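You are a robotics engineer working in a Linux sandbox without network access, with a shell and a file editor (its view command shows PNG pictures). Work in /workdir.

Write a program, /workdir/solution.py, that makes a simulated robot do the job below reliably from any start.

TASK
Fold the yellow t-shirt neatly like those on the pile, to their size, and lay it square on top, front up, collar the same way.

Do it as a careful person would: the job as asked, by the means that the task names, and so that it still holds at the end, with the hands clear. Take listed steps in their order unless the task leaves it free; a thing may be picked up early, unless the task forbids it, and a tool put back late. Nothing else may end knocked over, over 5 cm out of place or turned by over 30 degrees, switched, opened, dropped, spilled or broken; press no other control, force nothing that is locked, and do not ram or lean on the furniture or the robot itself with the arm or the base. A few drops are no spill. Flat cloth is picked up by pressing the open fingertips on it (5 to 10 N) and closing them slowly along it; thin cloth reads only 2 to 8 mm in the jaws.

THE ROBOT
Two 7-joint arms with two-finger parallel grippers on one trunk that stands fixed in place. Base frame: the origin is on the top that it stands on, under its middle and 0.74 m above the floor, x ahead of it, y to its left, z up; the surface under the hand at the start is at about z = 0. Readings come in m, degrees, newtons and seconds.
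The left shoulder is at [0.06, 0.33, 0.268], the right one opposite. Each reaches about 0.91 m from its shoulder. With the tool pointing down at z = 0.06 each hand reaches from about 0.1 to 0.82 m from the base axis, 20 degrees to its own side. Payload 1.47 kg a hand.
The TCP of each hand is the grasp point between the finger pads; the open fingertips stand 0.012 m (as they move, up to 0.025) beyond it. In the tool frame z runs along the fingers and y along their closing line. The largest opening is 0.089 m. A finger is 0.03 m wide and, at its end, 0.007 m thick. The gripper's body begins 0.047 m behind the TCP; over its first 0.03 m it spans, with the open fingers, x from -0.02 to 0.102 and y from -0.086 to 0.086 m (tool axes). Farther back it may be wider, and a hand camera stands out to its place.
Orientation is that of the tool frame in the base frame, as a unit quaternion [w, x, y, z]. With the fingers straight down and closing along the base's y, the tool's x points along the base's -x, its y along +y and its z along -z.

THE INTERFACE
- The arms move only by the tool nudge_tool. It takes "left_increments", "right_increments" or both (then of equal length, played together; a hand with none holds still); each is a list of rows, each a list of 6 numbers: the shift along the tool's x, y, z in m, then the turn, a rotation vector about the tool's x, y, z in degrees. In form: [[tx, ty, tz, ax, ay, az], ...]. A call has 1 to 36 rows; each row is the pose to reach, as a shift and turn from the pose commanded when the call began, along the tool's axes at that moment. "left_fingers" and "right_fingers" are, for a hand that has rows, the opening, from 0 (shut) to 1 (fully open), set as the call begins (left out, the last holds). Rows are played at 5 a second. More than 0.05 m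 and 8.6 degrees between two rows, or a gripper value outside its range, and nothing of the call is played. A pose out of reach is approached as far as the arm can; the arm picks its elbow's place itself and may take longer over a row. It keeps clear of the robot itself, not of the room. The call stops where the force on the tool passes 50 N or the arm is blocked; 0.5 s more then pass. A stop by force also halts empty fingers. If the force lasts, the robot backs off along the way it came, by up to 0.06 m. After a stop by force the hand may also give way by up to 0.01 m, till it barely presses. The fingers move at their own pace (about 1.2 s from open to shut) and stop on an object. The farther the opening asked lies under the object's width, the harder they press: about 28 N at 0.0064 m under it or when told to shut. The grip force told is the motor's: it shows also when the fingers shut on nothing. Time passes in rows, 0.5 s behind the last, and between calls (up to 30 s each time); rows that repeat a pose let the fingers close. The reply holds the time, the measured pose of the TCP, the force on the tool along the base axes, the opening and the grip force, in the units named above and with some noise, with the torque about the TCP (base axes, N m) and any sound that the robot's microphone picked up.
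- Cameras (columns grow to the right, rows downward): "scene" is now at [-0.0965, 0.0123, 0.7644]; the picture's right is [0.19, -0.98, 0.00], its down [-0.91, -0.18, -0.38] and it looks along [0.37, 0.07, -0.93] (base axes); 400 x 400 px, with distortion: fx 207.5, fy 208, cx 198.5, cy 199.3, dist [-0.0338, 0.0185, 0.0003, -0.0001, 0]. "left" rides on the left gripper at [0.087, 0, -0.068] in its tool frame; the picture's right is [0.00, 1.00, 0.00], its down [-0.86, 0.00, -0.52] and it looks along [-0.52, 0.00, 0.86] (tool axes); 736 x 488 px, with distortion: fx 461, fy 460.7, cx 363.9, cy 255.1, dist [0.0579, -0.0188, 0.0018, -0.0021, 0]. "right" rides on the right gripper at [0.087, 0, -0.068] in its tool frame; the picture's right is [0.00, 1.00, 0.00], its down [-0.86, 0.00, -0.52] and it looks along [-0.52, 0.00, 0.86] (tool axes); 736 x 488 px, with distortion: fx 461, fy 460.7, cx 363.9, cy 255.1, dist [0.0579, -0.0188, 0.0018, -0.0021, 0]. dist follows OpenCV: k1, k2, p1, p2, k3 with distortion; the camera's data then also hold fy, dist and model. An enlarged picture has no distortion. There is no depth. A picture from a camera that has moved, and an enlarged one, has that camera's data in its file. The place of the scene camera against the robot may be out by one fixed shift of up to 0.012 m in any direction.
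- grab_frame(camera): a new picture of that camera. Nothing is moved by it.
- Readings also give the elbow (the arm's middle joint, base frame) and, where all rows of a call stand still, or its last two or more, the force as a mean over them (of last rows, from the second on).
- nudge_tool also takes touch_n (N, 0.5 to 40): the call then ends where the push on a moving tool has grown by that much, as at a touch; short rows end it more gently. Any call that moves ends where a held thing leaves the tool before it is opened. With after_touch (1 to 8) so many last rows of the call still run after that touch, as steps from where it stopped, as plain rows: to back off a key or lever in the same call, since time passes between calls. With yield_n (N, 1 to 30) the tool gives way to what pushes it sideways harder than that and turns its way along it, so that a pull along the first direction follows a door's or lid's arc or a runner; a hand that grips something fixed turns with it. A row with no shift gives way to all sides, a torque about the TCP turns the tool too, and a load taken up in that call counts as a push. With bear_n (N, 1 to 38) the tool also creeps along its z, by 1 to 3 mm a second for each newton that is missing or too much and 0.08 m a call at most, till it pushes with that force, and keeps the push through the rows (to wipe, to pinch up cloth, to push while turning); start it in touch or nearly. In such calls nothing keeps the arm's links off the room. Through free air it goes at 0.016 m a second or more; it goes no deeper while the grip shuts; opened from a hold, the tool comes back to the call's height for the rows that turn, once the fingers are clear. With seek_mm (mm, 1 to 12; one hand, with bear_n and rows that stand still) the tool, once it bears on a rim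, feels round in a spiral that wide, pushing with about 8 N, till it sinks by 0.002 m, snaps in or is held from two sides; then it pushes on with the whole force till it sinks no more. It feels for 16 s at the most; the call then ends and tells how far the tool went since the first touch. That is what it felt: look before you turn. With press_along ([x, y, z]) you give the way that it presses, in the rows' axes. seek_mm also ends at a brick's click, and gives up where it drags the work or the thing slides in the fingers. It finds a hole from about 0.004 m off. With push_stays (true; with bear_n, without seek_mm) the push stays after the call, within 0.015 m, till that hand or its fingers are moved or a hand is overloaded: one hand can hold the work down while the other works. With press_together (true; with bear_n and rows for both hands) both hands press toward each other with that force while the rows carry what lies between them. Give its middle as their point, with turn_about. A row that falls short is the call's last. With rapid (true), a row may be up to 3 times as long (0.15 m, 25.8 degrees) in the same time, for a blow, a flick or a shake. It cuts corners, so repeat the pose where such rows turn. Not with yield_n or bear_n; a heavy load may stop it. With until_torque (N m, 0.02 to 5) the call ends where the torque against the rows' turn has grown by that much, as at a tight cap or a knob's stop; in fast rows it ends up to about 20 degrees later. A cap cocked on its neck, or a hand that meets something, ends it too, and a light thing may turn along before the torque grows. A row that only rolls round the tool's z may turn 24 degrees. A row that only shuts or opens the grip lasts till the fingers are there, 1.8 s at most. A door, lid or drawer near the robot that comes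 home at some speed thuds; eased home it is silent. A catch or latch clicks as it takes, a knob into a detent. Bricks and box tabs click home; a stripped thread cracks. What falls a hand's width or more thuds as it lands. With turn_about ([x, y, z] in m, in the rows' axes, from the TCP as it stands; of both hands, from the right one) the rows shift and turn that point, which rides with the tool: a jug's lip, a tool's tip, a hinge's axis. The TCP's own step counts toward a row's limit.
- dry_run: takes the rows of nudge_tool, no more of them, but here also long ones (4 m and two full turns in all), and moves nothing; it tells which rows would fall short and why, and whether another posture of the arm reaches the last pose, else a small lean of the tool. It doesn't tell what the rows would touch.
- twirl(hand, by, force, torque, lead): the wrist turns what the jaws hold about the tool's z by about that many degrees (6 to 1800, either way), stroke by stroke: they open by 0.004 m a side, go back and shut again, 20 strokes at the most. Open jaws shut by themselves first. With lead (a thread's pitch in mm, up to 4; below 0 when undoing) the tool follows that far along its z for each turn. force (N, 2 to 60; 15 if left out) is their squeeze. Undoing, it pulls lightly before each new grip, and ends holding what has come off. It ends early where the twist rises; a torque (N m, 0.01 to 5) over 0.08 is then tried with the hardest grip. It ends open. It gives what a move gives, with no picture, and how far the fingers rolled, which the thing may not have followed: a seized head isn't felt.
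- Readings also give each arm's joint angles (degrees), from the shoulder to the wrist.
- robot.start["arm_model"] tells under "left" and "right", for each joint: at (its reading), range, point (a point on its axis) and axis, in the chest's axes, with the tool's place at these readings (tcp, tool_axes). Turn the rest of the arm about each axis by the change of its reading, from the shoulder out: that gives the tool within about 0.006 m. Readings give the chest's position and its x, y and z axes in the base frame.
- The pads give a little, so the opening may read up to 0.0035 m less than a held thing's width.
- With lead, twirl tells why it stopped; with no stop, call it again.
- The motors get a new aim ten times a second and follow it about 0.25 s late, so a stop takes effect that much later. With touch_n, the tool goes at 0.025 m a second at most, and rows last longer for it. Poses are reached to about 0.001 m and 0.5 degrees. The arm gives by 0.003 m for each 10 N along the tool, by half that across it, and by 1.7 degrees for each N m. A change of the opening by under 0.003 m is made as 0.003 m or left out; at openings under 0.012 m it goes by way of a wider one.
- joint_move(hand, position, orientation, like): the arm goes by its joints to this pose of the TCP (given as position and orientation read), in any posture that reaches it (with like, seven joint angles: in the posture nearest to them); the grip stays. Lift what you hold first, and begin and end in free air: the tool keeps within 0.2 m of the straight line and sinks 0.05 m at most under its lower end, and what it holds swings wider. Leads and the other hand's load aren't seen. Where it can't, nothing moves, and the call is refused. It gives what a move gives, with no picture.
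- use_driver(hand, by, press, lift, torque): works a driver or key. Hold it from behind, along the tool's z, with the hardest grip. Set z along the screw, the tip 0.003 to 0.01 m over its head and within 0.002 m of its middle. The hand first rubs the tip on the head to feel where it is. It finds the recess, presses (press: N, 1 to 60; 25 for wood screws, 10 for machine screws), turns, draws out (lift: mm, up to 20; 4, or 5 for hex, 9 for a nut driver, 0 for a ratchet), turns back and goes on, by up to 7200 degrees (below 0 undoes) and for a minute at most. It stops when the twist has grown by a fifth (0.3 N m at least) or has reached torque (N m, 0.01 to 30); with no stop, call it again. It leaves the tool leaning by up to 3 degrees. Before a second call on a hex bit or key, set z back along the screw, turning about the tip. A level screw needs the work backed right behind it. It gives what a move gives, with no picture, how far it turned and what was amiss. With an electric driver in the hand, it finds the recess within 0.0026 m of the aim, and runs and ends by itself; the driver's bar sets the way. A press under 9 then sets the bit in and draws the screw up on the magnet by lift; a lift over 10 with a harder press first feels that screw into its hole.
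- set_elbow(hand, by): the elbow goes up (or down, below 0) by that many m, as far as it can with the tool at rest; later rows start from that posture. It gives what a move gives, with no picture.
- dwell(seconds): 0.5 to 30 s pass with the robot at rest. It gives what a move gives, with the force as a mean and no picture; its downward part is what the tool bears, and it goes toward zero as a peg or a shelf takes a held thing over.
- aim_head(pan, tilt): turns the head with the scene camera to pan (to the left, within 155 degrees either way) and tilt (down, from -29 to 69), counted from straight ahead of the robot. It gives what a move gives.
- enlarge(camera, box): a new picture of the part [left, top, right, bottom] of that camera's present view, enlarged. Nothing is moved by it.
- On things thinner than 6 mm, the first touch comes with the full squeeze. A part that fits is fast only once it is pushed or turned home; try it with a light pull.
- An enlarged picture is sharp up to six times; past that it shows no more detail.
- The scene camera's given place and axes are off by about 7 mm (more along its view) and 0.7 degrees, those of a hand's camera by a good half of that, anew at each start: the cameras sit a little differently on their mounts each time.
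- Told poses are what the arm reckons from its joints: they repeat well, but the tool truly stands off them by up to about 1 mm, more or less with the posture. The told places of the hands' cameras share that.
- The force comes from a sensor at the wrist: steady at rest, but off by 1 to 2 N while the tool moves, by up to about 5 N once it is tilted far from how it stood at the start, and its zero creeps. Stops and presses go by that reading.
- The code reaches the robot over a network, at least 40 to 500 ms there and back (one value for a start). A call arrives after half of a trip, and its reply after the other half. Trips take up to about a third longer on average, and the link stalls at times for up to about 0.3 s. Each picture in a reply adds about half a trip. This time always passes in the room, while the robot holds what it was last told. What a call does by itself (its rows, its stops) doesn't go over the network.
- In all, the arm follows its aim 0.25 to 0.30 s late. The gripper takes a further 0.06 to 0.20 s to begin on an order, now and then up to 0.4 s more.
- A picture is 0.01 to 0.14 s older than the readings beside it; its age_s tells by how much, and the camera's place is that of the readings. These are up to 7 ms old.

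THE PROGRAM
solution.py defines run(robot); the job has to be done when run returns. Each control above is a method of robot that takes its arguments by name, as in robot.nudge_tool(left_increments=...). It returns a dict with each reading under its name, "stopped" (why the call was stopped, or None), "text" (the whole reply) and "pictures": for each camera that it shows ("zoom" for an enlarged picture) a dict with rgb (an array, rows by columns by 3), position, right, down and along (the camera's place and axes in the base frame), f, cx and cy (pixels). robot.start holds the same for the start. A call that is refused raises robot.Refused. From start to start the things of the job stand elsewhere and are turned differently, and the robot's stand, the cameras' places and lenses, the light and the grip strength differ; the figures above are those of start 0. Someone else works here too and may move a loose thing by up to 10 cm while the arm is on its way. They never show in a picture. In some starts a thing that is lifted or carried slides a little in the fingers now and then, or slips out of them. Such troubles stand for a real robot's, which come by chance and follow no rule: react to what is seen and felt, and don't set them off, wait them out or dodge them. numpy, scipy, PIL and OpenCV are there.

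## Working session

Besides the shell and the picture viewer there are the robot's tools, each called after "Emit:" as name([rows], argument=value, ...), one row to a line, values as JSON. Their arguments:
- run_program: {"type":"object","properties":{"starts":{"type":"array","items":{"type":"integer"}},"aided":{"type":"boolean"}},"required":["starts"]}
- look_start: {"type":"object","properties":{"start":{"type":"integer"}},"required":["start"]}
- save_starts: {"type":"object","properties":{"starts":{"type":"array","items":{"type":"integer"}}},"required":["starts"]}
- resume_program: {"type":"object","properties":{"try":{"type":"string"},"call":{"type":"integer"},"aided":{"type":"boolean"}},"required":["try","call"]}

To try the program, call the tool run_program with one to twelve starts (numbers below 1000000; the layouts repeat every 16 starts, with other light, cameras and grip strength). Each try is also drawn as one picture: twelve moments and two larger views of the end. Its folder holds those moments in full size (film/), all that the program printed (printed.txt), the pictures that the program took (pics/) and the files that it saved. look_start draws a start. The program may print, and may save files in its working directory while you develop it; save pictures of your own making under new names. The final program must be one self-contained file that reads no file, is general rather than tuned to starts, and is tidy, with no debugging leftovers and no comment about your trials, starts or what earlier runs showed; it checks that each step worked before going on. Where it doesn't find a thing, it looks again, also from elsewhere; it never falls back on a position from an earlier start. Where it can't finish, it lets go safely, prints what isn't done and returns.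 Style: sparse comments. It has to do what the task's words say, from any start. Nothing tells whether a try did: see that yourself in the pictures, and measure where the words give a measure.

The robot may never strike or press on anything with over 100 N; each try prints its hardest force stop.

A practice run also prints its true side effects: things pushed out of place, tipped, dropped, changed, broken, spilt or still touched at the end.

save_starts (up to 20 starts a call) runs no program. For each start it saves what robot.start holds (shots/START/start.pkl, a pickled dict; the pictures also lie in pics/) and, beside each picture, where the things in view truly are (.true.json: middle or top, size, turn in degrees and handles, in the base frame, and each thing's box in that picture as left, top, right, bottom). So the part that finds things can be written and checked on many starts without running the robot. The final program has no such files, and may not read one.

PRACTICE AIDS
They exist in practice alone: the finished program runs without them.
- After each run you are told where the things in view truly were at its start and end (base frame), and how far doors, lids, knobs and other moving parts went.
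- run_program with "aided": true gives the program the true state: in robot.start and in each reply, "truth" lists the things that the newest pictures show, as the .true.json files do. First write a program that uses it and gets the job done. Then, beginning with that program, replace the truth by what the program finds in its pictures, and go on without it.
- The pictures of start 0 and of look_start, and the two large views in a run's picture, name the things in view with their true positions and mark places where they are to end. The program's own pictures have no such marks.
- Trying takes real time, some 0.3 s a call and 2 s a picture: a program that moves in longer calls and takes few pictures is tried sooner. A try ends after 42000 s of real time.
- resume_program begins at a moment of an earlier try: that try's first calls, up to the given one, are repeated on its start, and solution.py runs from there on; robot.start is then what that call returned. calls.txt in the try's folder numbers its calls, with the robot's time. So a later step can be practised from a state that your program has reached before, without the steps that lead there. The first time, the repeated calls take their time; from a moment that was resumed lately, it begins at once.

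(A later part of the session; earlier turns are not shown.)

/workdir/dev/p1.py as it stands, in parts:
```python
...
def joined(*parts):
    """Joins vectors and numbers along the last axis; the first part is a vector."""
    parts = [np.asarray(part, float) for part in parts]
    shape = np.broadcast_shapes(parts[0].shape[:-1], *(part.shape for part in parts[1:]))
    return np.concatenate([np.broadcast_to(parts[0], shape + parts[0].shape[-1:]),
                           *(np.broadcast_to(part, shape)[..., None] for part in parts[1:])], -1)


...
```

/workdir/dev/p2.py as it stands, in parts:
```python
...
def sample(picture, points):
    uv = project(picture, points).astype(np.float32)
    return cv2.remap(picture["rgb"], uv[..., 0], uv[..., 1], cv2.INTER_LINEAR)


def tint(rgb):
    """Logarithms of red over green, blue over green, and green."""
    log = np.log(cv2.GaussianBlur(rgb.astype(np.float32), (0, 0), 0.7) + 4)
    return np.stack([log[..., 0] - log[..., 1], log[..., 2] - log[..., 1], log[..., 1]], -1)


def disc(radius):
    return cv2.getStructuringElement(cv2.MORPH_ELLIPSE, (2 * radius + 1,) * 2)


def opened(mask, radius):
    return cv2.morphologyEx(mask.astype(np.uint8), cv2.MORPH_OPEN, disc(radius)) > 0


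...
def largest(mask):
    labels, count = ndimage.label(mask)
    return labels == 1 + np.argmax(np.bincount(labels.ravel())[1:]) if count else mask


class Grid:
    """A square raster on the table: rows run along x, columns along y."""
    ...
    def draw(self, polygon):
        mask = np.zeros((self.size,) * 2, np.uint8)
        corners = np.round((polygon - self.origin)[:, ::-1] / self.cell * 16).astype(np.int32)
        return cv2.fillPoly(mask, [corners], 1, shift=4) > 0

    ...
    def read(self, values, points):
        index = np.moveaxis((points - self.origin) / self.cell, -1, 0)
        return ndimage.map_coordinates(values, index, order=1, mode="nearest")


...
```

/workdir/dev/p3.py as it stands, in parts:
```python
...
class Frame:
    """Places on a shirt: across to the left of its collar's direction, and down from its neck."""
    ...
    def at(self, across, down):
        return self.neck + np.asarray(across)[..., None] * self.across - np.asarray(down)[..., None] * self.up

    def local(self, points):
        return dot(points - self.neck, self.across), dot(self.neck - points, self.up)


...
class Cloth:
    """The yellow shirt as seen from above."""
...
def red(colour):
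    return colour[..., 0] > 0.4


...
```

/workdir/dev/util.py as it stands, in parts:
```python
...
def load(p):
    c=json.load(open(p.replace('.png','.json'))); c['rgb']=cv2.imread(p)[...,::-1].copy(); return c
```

View /tmp/m.png

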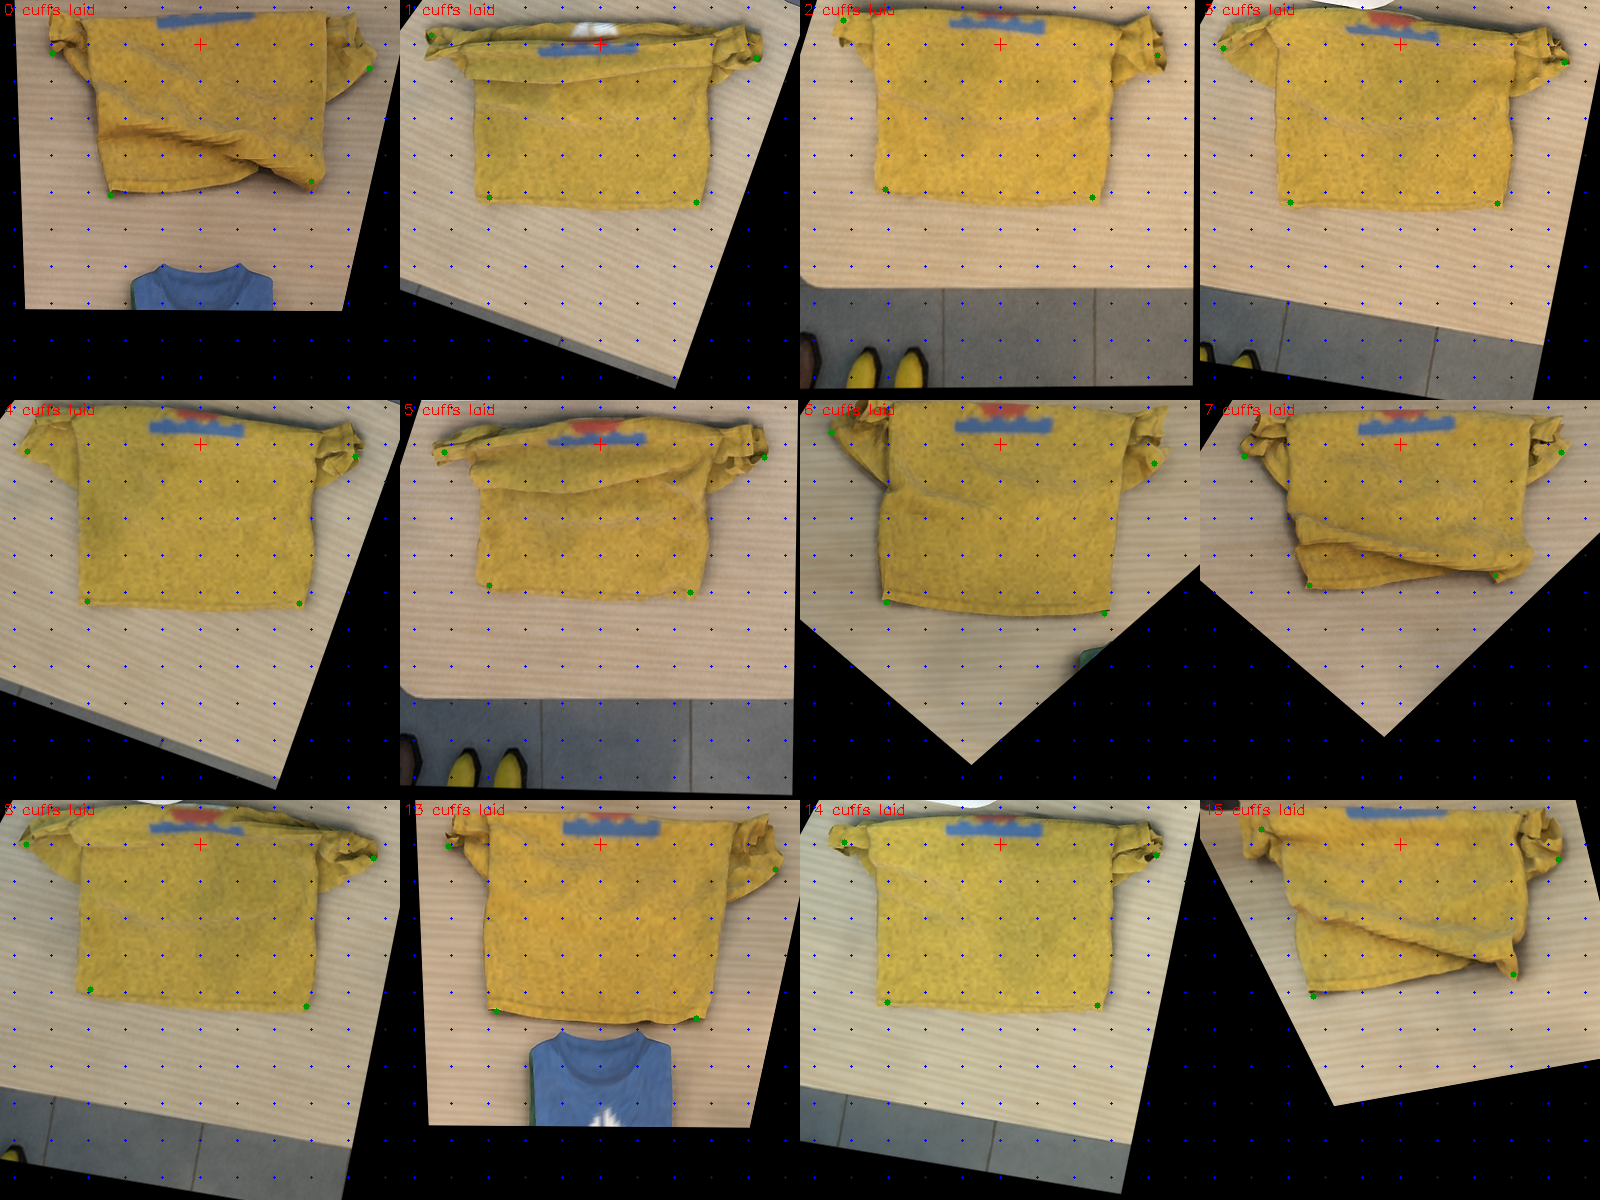

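View /tmp/m2.png

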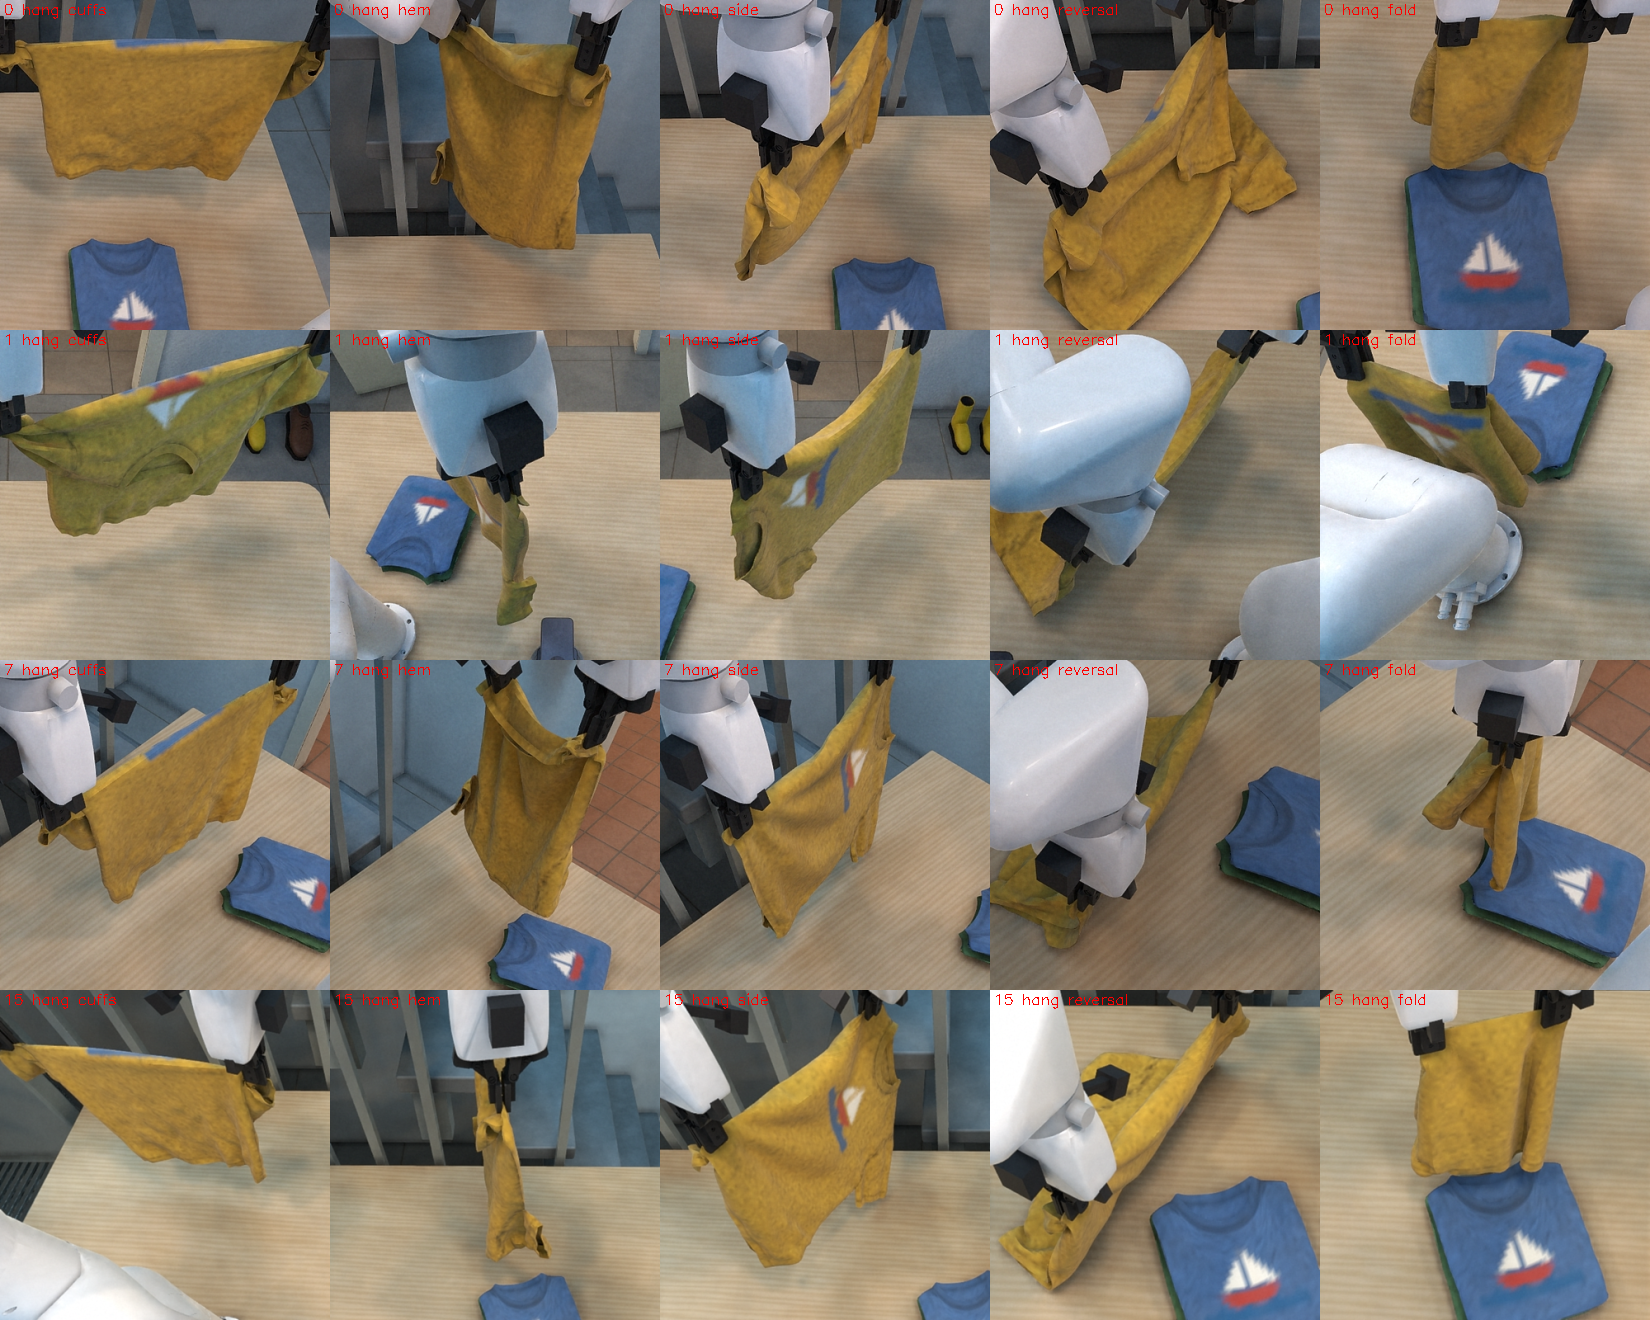

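```bash
cd /workdir; cat > dev/strips.py <<'E'
import sys,pickle,cv2,numpy as np
exec(''.join(open('/workdir/dev/'+f).read() for f in ('p1.py','p2.py','p3.py')))
np.set_printoptions(precision=0,suppress=True,linewidth=200)
class R: start=None
for n in sys.argv[2:]:
    D=pickle.load(open(f'/workdir/runs/{sys.argv[1]}_start{n}/data.pkl','rb'))
    for L in D['looks']:
        if not L['tag'].startswith(('strip','hem laid')) or L['picture'] is None: continue
        K=Frame(*L['frame']); g=Grid(K.at(0,0.21),0.32,0.0015); col=tint(sample(L['picture'],joined(g.xy,0.006)))-L['wood']
        m=g.draw(L['outline']); c=Cloth(g,m,col); inner=cv2.erode(m.astype(np.uint8),disc(3))>0
        r=largest(opened(red(col)&inner,1)); pu,pv=K.local(g.xy[r].mean(0))
        u,v=K.local(c.points); e=[(u[abs(v-x)<0.004].max(),u[abs(v-x)<0.004].min()) if (abs(v-x)<0.004).any() else (0,0) for x in (0.05,0.15,0.226,0.3,0.39)]
        e=np.array(e)*1000
        print(n,L['tag'][:5],'hull u%.0f v%.0f'%(pu*1000,pv*1000),'L',e[:,0],'R',e[:,1],'W',e[:,0]-e[:,1],'top %.0f end %.0f'%(v[abs(u-pu)<.07].min()*1000,np.percentile(v[abs(u-pu)<.05],99.5)*1000))
E
python3 dev/strips.py 013 0 1 2 3 4 5 6 7 13 14 15 | sort -k2,2 -s; for n in 1 2 13; do grep -B3 "== hang side" runs/013_start$n/log.txt | cut -c1-110; done; grep -A75 "PLAN pile" runs/013_start3/log.txt | tail -42 | cut -c1-120
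```

```text
0 hem l hull u-24 v174 L [172. 174. 148. 154. 158.] R [-139. -173. -157. -152. -141.] W [311. 348. 305. 306. 299.] top 1 end 390
1 hem l hull u-6 v157 L [165. 183. 154. 152. 146.] R [-190. -187. -169. -165. -170.] W [355. 370. 323. 316. 316.] top -9 end 410
0 strip hull u-15 v152 L [71. 73. 69. 63. 47.] R [ -87.  -88.  -93. -103.  -93.] W [158. 161. 162. 166. 140.] top 3 end 428
#87 {} rows=3 t=149.3 real=3589 
   l 0.279 0.045 0.360 h-40 l(-0,-0) F[-0.1, 0.1, -0.5] w0.0044 g8 q[43, -22, 6, 112, 2, 89, 9] sw0.01 ex0.01
   r 0.548 -0.179 0.359 h140 l(-0,-0) F[0.1, 0.1, -0.2] w0.0044 g17 q[10, 8, 7, 81, -1, 90, -121] sw0.00 ex0.1
== hang side call 88 {'name': 'yellow t-shirt', 'centre': [0.399, -0.057, 0.245], 'corners': [[0.572, -0.162, 
#86 {} rows=3 t=142.2 real=3316 
   l 0.276 0.088 0.360 h-40 l(-0,-0) F[0.4, 0.0, -0.7] w0.0053 g3 q[40, -28, 5, 117, 2, 90, 5] sw0.02 ex-0.01
   r 0.552 -0.143 0.360 h140 l(0,0) F[0.1, 0.7, 0.1] w0.0048 g27 q[14, 11, 6, 77, -1, 91, -118] sw0.01 ex0.16
== hang side call 87 {'name': 'yellow t-shirt', 'centre': [0.399, -0.014, 0.248], 'corners': [[0.577, -0.153, 
#84 {} rows=3 t=178.0 real=4254 
   l 0.324 0.184 0.355 h-30 l(-0,0) F[0.2, 0.1, -0.3] w0.0040 g28 q[-12, -38, 26, 120, 16, 94, -20] sw0.12 ex-
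   r 0.631 0.008 0.355 h150 l(10,7) F[-0.3, 0.2, -1.4] w0.0043 g27 q[25, 32, 9, 50, -5, 85, -117] sw0.01 ex0.2
== hang side call 85 {'name': 'yellow t-shirt', 'centre': [0.498, 0.081, 0.248], 'corners': [[0.3, 0.186, 0.13
#107 {'bear_n': 11} rows=3 t=207.5 real=5078 
   l 0.396 0.004 0.001 h62 l(0,-0) F[-1.7, 1.6, 10.3] w0.0613 g2 q[39, 20, 4, 129, -3, 30, 108] sw0.01 ex0.17
   r 0.336 -0.109 0.001 h-117 l(0,-0) F[-2.0, -1.8, 11.5] w0.0608 g3 q[5, 4, 31, 153, -6, 22, 161] sw0.01 ex0.12
#108 {'bear_n': 11, 'left_fingers': 0.0, 'right_fingers': 0.0} rows=1 t=210.2 real=5176 
   l 0.398 0.003 0.005 h62 l(0,-1) F[-1.2, 1.1, 12.4] w0.0073 g20 q[38, 19, 5, 129, -3, 30, 108] sw0.01 ex0.17
   r 0.338 -0.108 0.005 h-118 l(1,-0) F[0.2, 0.1, 10.8] w0.0067 g24 q[6, 3, 31, 152, -5, 23, 160] sw0.01 ex0.12
#109 {} rows=19 t=214.8 real=5360 
   l 0.286 0.170 0.278 h94 l(-4,1) F[-0.1, -0.2, -0.6] w0.0065 g18 q[30, -36, 2, 136, 2, 84, 125] sw0.01 ex-0.06
   r 0.293 0.045 0.277 h-86 l(-0,1) F[0.2, -0.5, -0.4] w0.0065 g24 q[15, -10, 38, 114, 7, 73, 137] sw0.03 ex0.04
   SHORT right [-0.002 -0.001 -0.005  0.068 -0.37  -0.281] left joints allow a turn about the tool's z of: [360.0, -100.
#110 {} rows=6 t=216.8 real=5429 
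   l 0.223 0.264 0.282 h113 l(-23,5) F[-0.1, -0.2, -0.2] w0.0065 g18 q[23, -37, -3, 135, 1, 105, 133] sw0.01 ex-0.06
   r 0.271 0.148 0.282 h-67 l(2,4) F[0.2, -0.6, -0.7] w0.0065 g24 q[22, 5, 46, 100, -4, 70, 136] sw0.02 ex0.11
#111 {} rows=3 t=218.1 real=5476 
   l 0.223 0.264 0.282 h113 l(-23,5) F[0.0, -0.4, -0.2] w0.0065 g19 q[23, -37, -3, 135, 1, 105, 133] sw0.01 ex-0.06
   r 0.271 0.148 0.283 h-67 l(2,4) F[0.3, -0.5, -1.1] w0.0065 g24 q[22, 5, 46, 100, -4, 71, 136] sw0.02 ex0.11
== hang fold call 112 {'name': 'yellow t-shirt', 'centre': [0.244, 0.206, 0.204], 'corners': [[0.315, 0.149, 0.102], [0.
#113 {} rows=8 t=220.9 real=5586 
   l 0.268 0.283 0.217 h113 l(-16,1) F[-0.1, -0.2, -0.3] w0.0065 g18 q[21, -37, -8, 145, -2, 87, 128] sw0.03 ex-0.07
   r 0.317 0.167 0.217 h-67 l(2,3) F[0.0, 0.0, -0.6] w0.0065 g24 q[25, 17, 42, 98, -13, 65, 139] sw0.05 ex0.16
#114 set_elbow left t=221.9 real=5621 
   l 0.268 0.283 0.218 h113 l(-16,1) F[-0.1, -0.3, -0.3] w0.0065 g18 q[21, -37, -8, 145, -2, 87, 128] sw0.03 ex-0.07
   r 0.317 0.167 0.218 h-67 l(2,3) F[0.0, -0.2, -0.4] w0.0065 g24 q[25, 17, 42, 98, -13, 65, 139] sw0.05 ex0.16
#115 {} rows=12 t=225.4 real=5729 
   l 0.417 0.346 0.060 h113 l(-5,-2) F[-0.6, -0.5, 0.0] w0.0065 g18 q[17, -3, -21, 145, 1, 42, 108] sw0.01 ex0.10
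   r 0.466 0.228 0.060 h-67 l(-4,-0) F[-0.2, -0.4, -0.2] w0.0065 g24 q[39, 61, 29, 50, -23, 75, 128] sw0.04 ex0.26
#116 {'left_fingers': 0.36, 'right_fingers': 0.36} rows=1 t=227.0 real=5772 
   l 0.418 0.345 0.060 h113 l(-5,-2) F[-0.2, 0.0, -0.2] w0.0316 g0 q[17, -3, -21, 145, 1, 42, 108] sw0.01 ex0.10
   r 0.466 0.228 0.059 h-67 l(-4,-1) F[-0.2, -0.5, -0.4] w0.0316 g0 q[40, 62, 29, 48, -23, 76, 128] sw0.04 ex0.26
#117 {} rows=4 t=228.6 real=5807 
   l 0.459 0.363 0.069 h113 l(-0,-0) F[0.1, 0.0, -0.1] w0.0316 g0 q[16, 0, -21, 141, 0, 38, 107] sw0.00 ex0.11
   r 0.507 0.244 0.068 h-67 l(3,5) F[-0.1, -0.2, -0.3] w0.0316 g0 q[39, 61, 27, 49, -25, 67, 128] sw0.04 ex0.26
#118 {} rows=2 t=229.7 real=5827 
   l 0.459 0.362 0.150 h113 l(-0,-0) F[-0.5, -0.3, -0.5] w0.0316 g0 q[16, -9, -20, 136, -4, 53, 111] sw0.02 ex0.06
   r 0.507 0.244 0.149 h-67 l(5,6) F[-0.4, 0.2, -0.5] w0.0316 g0 q[38, 55, 31, 50, -26, 71, 128] sw0.04 ex0.25
#119 joint_move left t=231.3 real=5832 
   l 0.400 0.330 0.330 h90 l(0,-0) F[-0.2, -0.2, -0.1] w0.0316 g0 q[0, -26, 0, 121, 0, 84, 89] sw0.00 ex-0.02
   r 0.507 0.245 0.149 h-67 l(5,6) F[-0.1, -0.4, 0.1] w0.0316 g0 q[38, 55, 30, 50, -26, 71, 128] sw0.04 ex0.25
#120 joint_move right t=233.9 real=5839 
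   l 0.400 0.330 0.330 h90 l(0,-0) F[-0.1, -0.1, -0.2] w0.0316 g0 q[0, -26, 0, 121, 0, 84, 89] sw0.00 ex-0.02
   r 0.400 -0.330 0.330 h-67 l(0,0) F[-0.1, -0.5, 0.1] w0.0316 g0 q[0, -26, 0, 121, 0, 84, 66] sw0.00 ex-0.02
== end call 122 {'name': 'yellow t-shirt', 'centre': [0.379, 0.26, 0.059], 'corners': [[0.497, 0.225, 0.054], [0.429, 0./workdir/dev/strips.py:11: RuntimeWarning: Mean of empty slice.
  r=largest(opened(red(col)&inner,1)); pu,pv=K.local(g.xy[r].mean(0))
numpy/_core/_methods.py:136: RuntimeWarning: invalid value encountered in divide
  ret = um.true_divide(
Traceback (most recent call last):
  File "/workdir/dev/strips.py", line 14, in <module>
    print(n,L['tag'][:5],'hull u%.0f v%.0f'%(pu*1000,pv*1000),'L',e[:,0],'R',e[:,1],'W',e[:,0]-e[:,1],'top %.0f end %.0f'%(v[abs(u-pu)<.07].min()*1000,np.percentile(v[abs(u-pu)<.05],99.5)*1000))
                                                                                                                           ~~~~~~~~~~~~~~~~~~~~^^
ValueError: zero-size array to reduction operation minimum which has no identity
```

```bash
cd /workdir; ls; ls dev runs; wc -l dev/*.py
```

```text
dev
pics
runs
shots
solution.py
start0
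dev:
dbg.py
e1.py
e2.py
e3.py
e4.py
e5.py
e6.py
e7.py
ghost.py
layouts.pkl
lib0.py
lib1.py
looks.py
mock.py
mockall.sh
mont.py
old
p1.py
p2.py
p3.py
p4.py
pinches.py
rect.py
strips.py
t1.py
t10.py
t11.py
t12.py
t13.py
t2.py
t3.py
t4.py
t5.py
t6.py
t7.py
t8.py
t9.py
tables.pkl
util.py

runs:
003_start1
004_start1
004_start11
004_start4
005_start0
006_start1
006_start10
006_start11
006_start12
006_start2
006_start3
006_start4
006_start5
008_start0
008_start12
008_start13
008_start14
008_start15
008_start17
008_start2
008_start3
008_start6
008_start7
008_start8
008_start9
009_start0
009_start1
009_start12
009_start13
009_start14
009_start15
009_start4
009_start5
009_start6
009_start7
009_start8
009_start9
010_start0
010_start10
010_start11
010_start12
010_start13
010_start14
010_start15
010_start2
010_start3
010_start7
010_start8
010_start9
011_start0
011_start1
011_start10
011_start11
011_start13
011_start15
011_start2
011_start3
011_start4
011_start5
011_start6
011_start7
012_start0
012_start1
012_start10
012_start12
012_start13
012_start15
012_start2
012_start5
012_start6
012_start7
012_start8
012_start9
013_start0
013_start1
013_start13
013_start14
013_start15
013_start2
013_start3
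013_start4
013_start5
013_start6
013_start7
013_start8
    54 dev/dbg.py
    30 dev/e1.py
    49 dev/e2.py
    27 dev/e3.py
    48 dev/e4.py
    42 dev/e5.py
   119 dev/e6.py
   139 dev/e7.py
    17 dev/ghost.py
    74 dev/lib0.py
   117 dev/lib1.py
    20 dev/looks.py
    42 dev/mock.py
    14 dev/mont.py
   293 dev/p1.py
   104 dev/p2.py
   263 dev/p3.py
   155 dev/p4.py
    17 dev/pinches.py
    31 dev/rect.py
    14 dev/strips.py
    13 dev/t1.py
    27 dev/t10.py
    19 dev/t11.py
    22 dev/t12.py
    25 dev/t13.py
    12 dev/t2.py
     9 dev/t3.py
    60 dev/t4.py
    16 dev/t5.py
    36 dev/t6.py
    26 dev/t7.py
    26 dev/t8.py
    21 dev/t9.py
    22 dev/util.py
  2003 total
```

```bash
cd /workdir; cat dev/p1.py
```

```text
"""Spread the yellow t-shirt front up, tuck its sides under, and lay it on the pile folded in half."""
import itertools

import cv2
import numpy as np
from scipy import linalg, ndimage, optimize
from scipy.spatial.transform import Rotation

HANDS = ("left", "right")
SIDE = {"left": 1, "right": -1}
BASE = {"left": np.array([0.06, 0.33]), "right": np.array([0.06, -0.33])}
SHOULDER_Z = 0.268
UPPER_ARM, FOREARM = 0.298, 0.351
TIP = 0.0243            # fingertips beyond the TCP, with the jaws nearly shut
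WRIST = 0.271           # fingertips to the wrist, along the tool
WRIST_OFFSET = 0.076
MAX_TWIST = 160.0       # of the hand against the arm's direction
OPEN = 0.089

# Balls that stand for the robot's shape: x, y, z and radius.
HAND_BALLS = np.array([[0, 0, -0.02, 0.022], [0, 0.035, -0.08, 0.028], [0, -0.035, -0.08, 0.028],
                       [0, 0, -0.12, 0.045], [0.082, 0, -0.1, 0.035], [0, 0, -0.19, 0.047], [0, 0, -0.27, 0.055]])
FIXED_BALLS = {hand: np.array([[0, 0, z, 0.035] for z in np.arange(0.02, 0.4, 0.06)] + [[-0.08, 0, 0.78, 0.09]]
                              + [[*base, z, 0.07] for base in BASE.values() for z in (0.04, 0.15)]
                              + [[*base, 0.26, 0.085 if owner == hand else 0.1] for owner, base in BASE.items()])
               for hand in HANDS}


class Trouble(Exception):
    """A step did not work."""


def unit(deg):
    return np.stack([np.cos(np.radians(deg)), np.sin(np.radians(deg))], -1)


def angle(v):
    return np.degrees(np.arctan2(v[..., 1], v[..., 0]))


def wrap(deg, period=360.0):
    return (deg + period / 2) % period - period / 2


def norm(v):
    return np.sqrt(np.sum(np.square(v), -1))


def dot(a, b):
    return np.sum(a * b, -1)


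def left_of(v):
    return np.stack([-v[..., 1], v[..., 0]], -1)


def over(x):
    return np.maximum(x, 0)


def joined(*parts):
    """Joins vectors and numbers along the last axis; the first part is a vector."""
    parts = [np.asarray(part, float) for part in parts]
    shape = np.broadcast_shapes(parts[0].shape[:-1], *(part.shape for part in parts[1:]))
    return np.concatenate([np.broadcast_to(parts[0], shape + parts[0].shape[-1:]),
                           *(np.broadcast_to(part, shape)[..., None] for part in parts[1:])], -1)


def inside(polygon, points):
    """How far the points lie inside a convex polygon; negative outside."""
    edges = np.roll(polygon, -1, 0) - polygon
    normals = left_of(edges) / norm(edges)[:, None] * np.sign(dot(left_of(edges[0]), edges[1]))
    return np.min(points @ normals.T - dot(polygon, normals), -1)


# A pose is [x, y, z of the fingertips, heading of the hand camera, lean of the fingers along x and y].

def axes(poses):
    """The tool's x, y and z axes, as rows."""
    lean = np.radians(poses[..., 4:])
    tilt = norm(lean)
    z = joined(np.sinc(tilt / np.pi)[..., None] * lean, -np.cos(tilt))
    flat = joined(unit(poses[..., 3]), 0)
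    x = flat - (dot(flat, z) / (1 - z[..., 2]))[..., None] * (z - (0, 0, 1))
    return np.stack([x, np.cross(z, x), z], -2)


def azimuth(hand, xy):
    return angle(np.asarray(xy)[..., :2] - BASE[hand])


def skeleton(hand, tips, pointing):
    """Elbow and wrist from the shoulder, and by how much the arm is overstretched or the elbow swings back."""
    flange = tips - (*BASE[hand], SHOULDER_Z) - WRIST * pointing
    out = joined(flange[..., :2] / norm(flange[..., :2])[..., None], 0)
    aside = out - pointing * dot(out, pointing)[..., None]
    wrist = flange - WRIST_OFFSET * aside / norm(aside)[..., None]
    span = norm(wrist)
    rise = np.arctan2(wrist[..., 2], dot(wrist, out)) + np.arccos(
        np.clip((UPPER_ARM ** 2 + span ** 2 - FOREARM ** 2) / (2 * UPPER_ARM * span), -1, 1))
    elbow = UPPER_ARM * joined(out[..., :2] * np.cos(rise)[..., None], np.sin(rise))
    return elbow, wrist, over(span - 0.63) + over(0.125 - span) + over(-0.135 - dot(elbow, out))


def upright(hand, tips, heading):
    """The most upright poses in reach."""
    out = unit(azimuth(hand, tips))
    tilts = np.arange(-36.0, 46.0, 3.0)
    pointing = joined(out[..., None, :] * np.sin(np.radians(tilts))[:, None], -np.cos(np.radians(tilts)))
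    strain = skeleton(hand, np.asarray(tips)[..., None, :], pointing)[2]
    tilt = tilts[np.argmin(strain + 2e-4 * abs(tilts), -1)]
    return joined(tips, heading, tilt * out[..., 0], tilt * out[..., 1])


def overlap(a, b):
    """How deep two sets of balls reach into each other."""
    a, b = a[..., :, None, :], b[..., None, :, :]
    return np.max(a[..., 3] + b[..., 3] - norm(a[..., :3] - b[..., :3]), (-1, -2))


def faults(table, poses):
    """Everything that speaks against these poses of the hands, in metres."""
    found, balls = [], []
    for hand, pose in poses.items():
        frame = axes(pose)
        elbow, wrist, strain = skeleton(hand, pose[..., :3], frame[..., 2, :])
        grip = joined(pose[..., None, :3] + HAND_BALLS[:, :3] @ frame, HAND_BALLS[:, 3])
        links = np.stack([elbow * 0.5] + [elbow + t * (wrist - elbow) for t in (0, 0.25, 0.5, 0.75, 1)], -2)
        balls.append(np.concatenate([grip, joined(links + (*BASE[hand], SHOULDER_Z), 0.06)], -2))
        twist = abs(pose[..., 3] - angle(wrist))
        beyond = np.max(grip[..., 3] - inside(table, grip[..., :2]), -1)
        found += [strain, over(overlap(grip, FIXED_BALLS[hand]) + 0.02), 0.003 * over(twist - MAX_TWIST), over(beyond)]
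    if len(balls) == 2:
        found.append(over(overlap(*balls) + 0.02))
    return np.stack(found, -1)


def eased(table, wished, still, level):
    """Bends the headings and leans of the paths as far as their faults demand.

    The hands in still stand where they are. With level, the fingertips end at one height.
    """
    hands, start = list(wished), np.stack(list(wished.values()), 1)
    count, size = len(start), 3 * len(hands)

    def poses(bend):
        bent = start + np.concatenate([0 * bend, bend], -1)
        return {hand: bent[..., k, :] for k, hand in enumerate(hands)}

    def errors(bend):
        paths = poses(bend)
        rest = {hand: np.broadcast_to(pose, bend.shape[:-2] + (6,)) for hand, pose in still.items()}
        tilts = [dot(path[..., 4:], left_of(unit(path[..., 3]))) for path in paths.values()]
        return joined(1000 * faults(table, {**paths, **rest}), *(5 * level * (np.arange(count) == count - 1) * t for t in tilts))

    if abs(errors(np.zeros((count, len(hands), 3)))).max() < 1:
        return wished
    smooth = np.kron(np.vstack([0.1 * np.eye(count), 0.4 * (np.eye(count) - np.eye(count, k=-1))]), np.eye(size))

    def residuals(x):
        return np.concatenate([errors(x.reshape(count, -1, 3)).ravel(), smooth @ x])

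    def slopes(x):
        tries = errors(x.reshape(count, -1, 3) + 0.2 * np.eye(size + 1, size).reshape(size + 1, 1, -1, 3))
        return np.vstack([linalg.block_diag(*np.moveaxis(tries[:-1] - tries[-1], 0, -1) / 0.2), smooth])

    plain = np.stack([upright(hand, path[:, :3], path[:, 3]) - path for hand, path in wished.items()], 1)[..., 3:]
    first = min((share * plain.ravel() for share in (0, 0.5, 1)), key=lambda x: norm(residuals(x)))
    best = optimize.least_squares(residuals, first, slopes, x_scale=10, ftol=2e-3, max_nfev=30)
    return poses(best.x.reshape(count, -1, 3))


def stepped(now, goals, step, turn):
    """Cuts the hands' ways from now through their goals into rows of limited size."""
    keys = np.stack([np.vstack([now[hand], *way]) for hand, way in goals.items()], 1)
    rows = []
    for a, b in zip(keys, keys[1:]):
        tilt = np.radians(np.maximum(norm(a[:, 4:]), norm(b[:, 4:])))
        swing = norm((b - a)[:, 3:]) * np.sqrt(1 + np.sin(tilt / 2))
        count = max(1, int(np.ceil(max(norm((b - a)[:, :3]).max() / step, swing.max() / turn))))
        rows += list(np.linspace(a, b, count + 1)[1:])
    return dict(zip(goals, np.moveaxis(rows, 1, 0)))


class Arms:
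    """Moves the two hands through poses in the base frame."""

    def __init__(self, robot, table):
        self.robot = robot
        self.table = table
        self.state = robot.start

    def call(self, name, **args):
        reply = getattr(self.robot, name)(**args)
        if "left_position" in reply:
            self.state = reply
        return reply

    def frame(self, hand):
        w, x, y, z = self.state[hand + "_orientation"]
        return np.array(self.state[hand + "_position"]), Rotation.from_quat([x, y, z, w])

    def pose(self, hand):
        tcp, turn = self.frame(hand)
        axis = turn.apply([0, 0, 1])
        lean = axis[:2] / max(norm(axis[:2]), 1e-9) * np.degrees(np.arccos(np.clip(-axis[2], -1, 1)))
        erect = Rotation.from_rotvec([-lean[1], lean[0], 0], degrees=True) * turn
        rough = azimuth(hand, tcp) + SIDE[hand] * self.state[hand + "_joint angles"][6]
        heading = rough + wrap(angle(erect.apply([1, 0, 0])) - rough)
        return np.array([*(tcp + TIP * axis), heading, *lean])

    def width(self, hand):
        return self.state[hand + "_width"]

    def squeeze(self, hand):
        return self.state[hand + "_grip_force"]

    def force(self, hand):
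        return np.array(self.state[hand + "_force"])

    def play(self, paths, opening=None, **options):
        """Runs one pose a row. Returns why the robot stopped, or None."""
        for first in range(0, max(map(len, paths.values())), 36):
            args = dict(options)
            for hand, path in paths.items():
                tcp, turn = self.frame(hand)
                path = path[first:first + 36]
                frames = axes(path)
                shifts = turn.inv().apply(path[:, :3] - TIP * frames[:, 2] - tcp)
                turns = (turn.inv() * Rotation.from_matrix(frames.transpose(0, 2, 1))).as_rotvec(degrees=True)
                args[hand + "_increments"] = np.hstack([shifts, turns]).tolist()
                if opening is not None:
                    args[hand + "_fingers"] = opening / OPEN
            stopped = self.call("nudge_tool", **args)["stopped"]
            if stopped:
                return stopped
        return None

    def swivel(self, hand):
        """How far the elbow has drifted from its highest place."""
        pose = self.pose(hand)
        elbow = skeleton(hand, pose[:3], axes(pose)[2])[0] + (*BASE[hand], SHOULDER_Z)
        return norm(elbow - self.state[hand + "_elbow"])

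    def raise_elbows(self, paths):
        """Takes the drift out of an elbow that could swing back into the room on this path."""
        for hand, path in paths.items():
            room = skeleton(hand, path[:, :3], axes(path)[:, 2])[0][:, 0].min() + BASE[hand][0]
            if self.swivel(hand) > np.clip(room + 0.03, 0.025, 0.09):
                self.call("set_elbow", hand=hand, by=0.15)

    def move(self, goals, opening=None, step=0.045, level=False, **options):
        """Takes each hand through its list of poses, in step with the other."""
        now = {hand: self.pose(hand) for hand in HANDS}
        still = {hand: now[hand] for hand in HANDS if hand not in goals}
        paths = eased(self.table, stepped(now, goals, step, 6.5), still, level)
        paths = stepped(now, paths, 0.046, 8.2)
        drift = np.max([abs(np.gradient(azimuth(hand, np.vstack([now[hand], path])))[1:])
                        * np.interp(norm(path[:, :2] - BASE[hand]), (0.3, 0.45), (1, 0.3))
                        for hand, path in paths.items()], 0)
        legs = (np.cumsum(drift) * 0.999 / (drift.sum() + 1e-9) * np.ceil(drift.sum() / 22)).astype(int)
        for rows in np.split(np.arange(len(legs)), np.flatnonzero(np.diff(legs)) + 1):
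            leg = {hand: path[rows] for hand, path in paths.items()}
            self.raise_elbows(leg)
            stopped = self.play(leg, opening, **options)
            if stopped:
                return stopped
        return None

    def travel(self, hand, pose):
        """Takes an empty hand through free air, and ends with the elbow at its highest."""
        ends = np.array([self.pose(hand), pose])
        ways, reach = np.linspace(*azimuth(hand, ends), 12), np.linspace(*norm(ends[:, :2] - BASE[hand]), 12)
        arc = np.linspace(*ends, 12)
        arc[:, :2] = BASE[hand] + reach[:, None] * unit(ways)
        risk = faults(self.table, {name: arc if name == hand else np.tile(self.pose(name), (12, 1)) for name in HANDS}).sum(-1)
        if risk.max() < risk[[0, -1]].max() + 0.005:
            frame = axes(pose)
            x, y, z, w = Rotation.from_matrix(frame.T).as_quat()
            like = [-SIDE[hand] * ways[-1], -20, 0, 120, 0, 80, SIDE[hand] * (pose[3] - ways[-1])]
            try:
                return self.call("joint_move", hand=hand, position=(pose[:3] - TIP * frame[2]).tolist(),
                                 orientation=[w, x, y, z], like=like)["stopped"]
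            except self.robot.Refused:
                pass
        return self.move({hand: [pose]})

    def stay(self, hands, rows, opening=None, **options):
        for hand in hands:
            options[hand + "_increments"] = [[0.0] * 6] * rows
            if opening is not None:
                options[hand + "_fingers"] = opening / OPEN
        return self.call("nudge_tool", **options)["stopped"]
```

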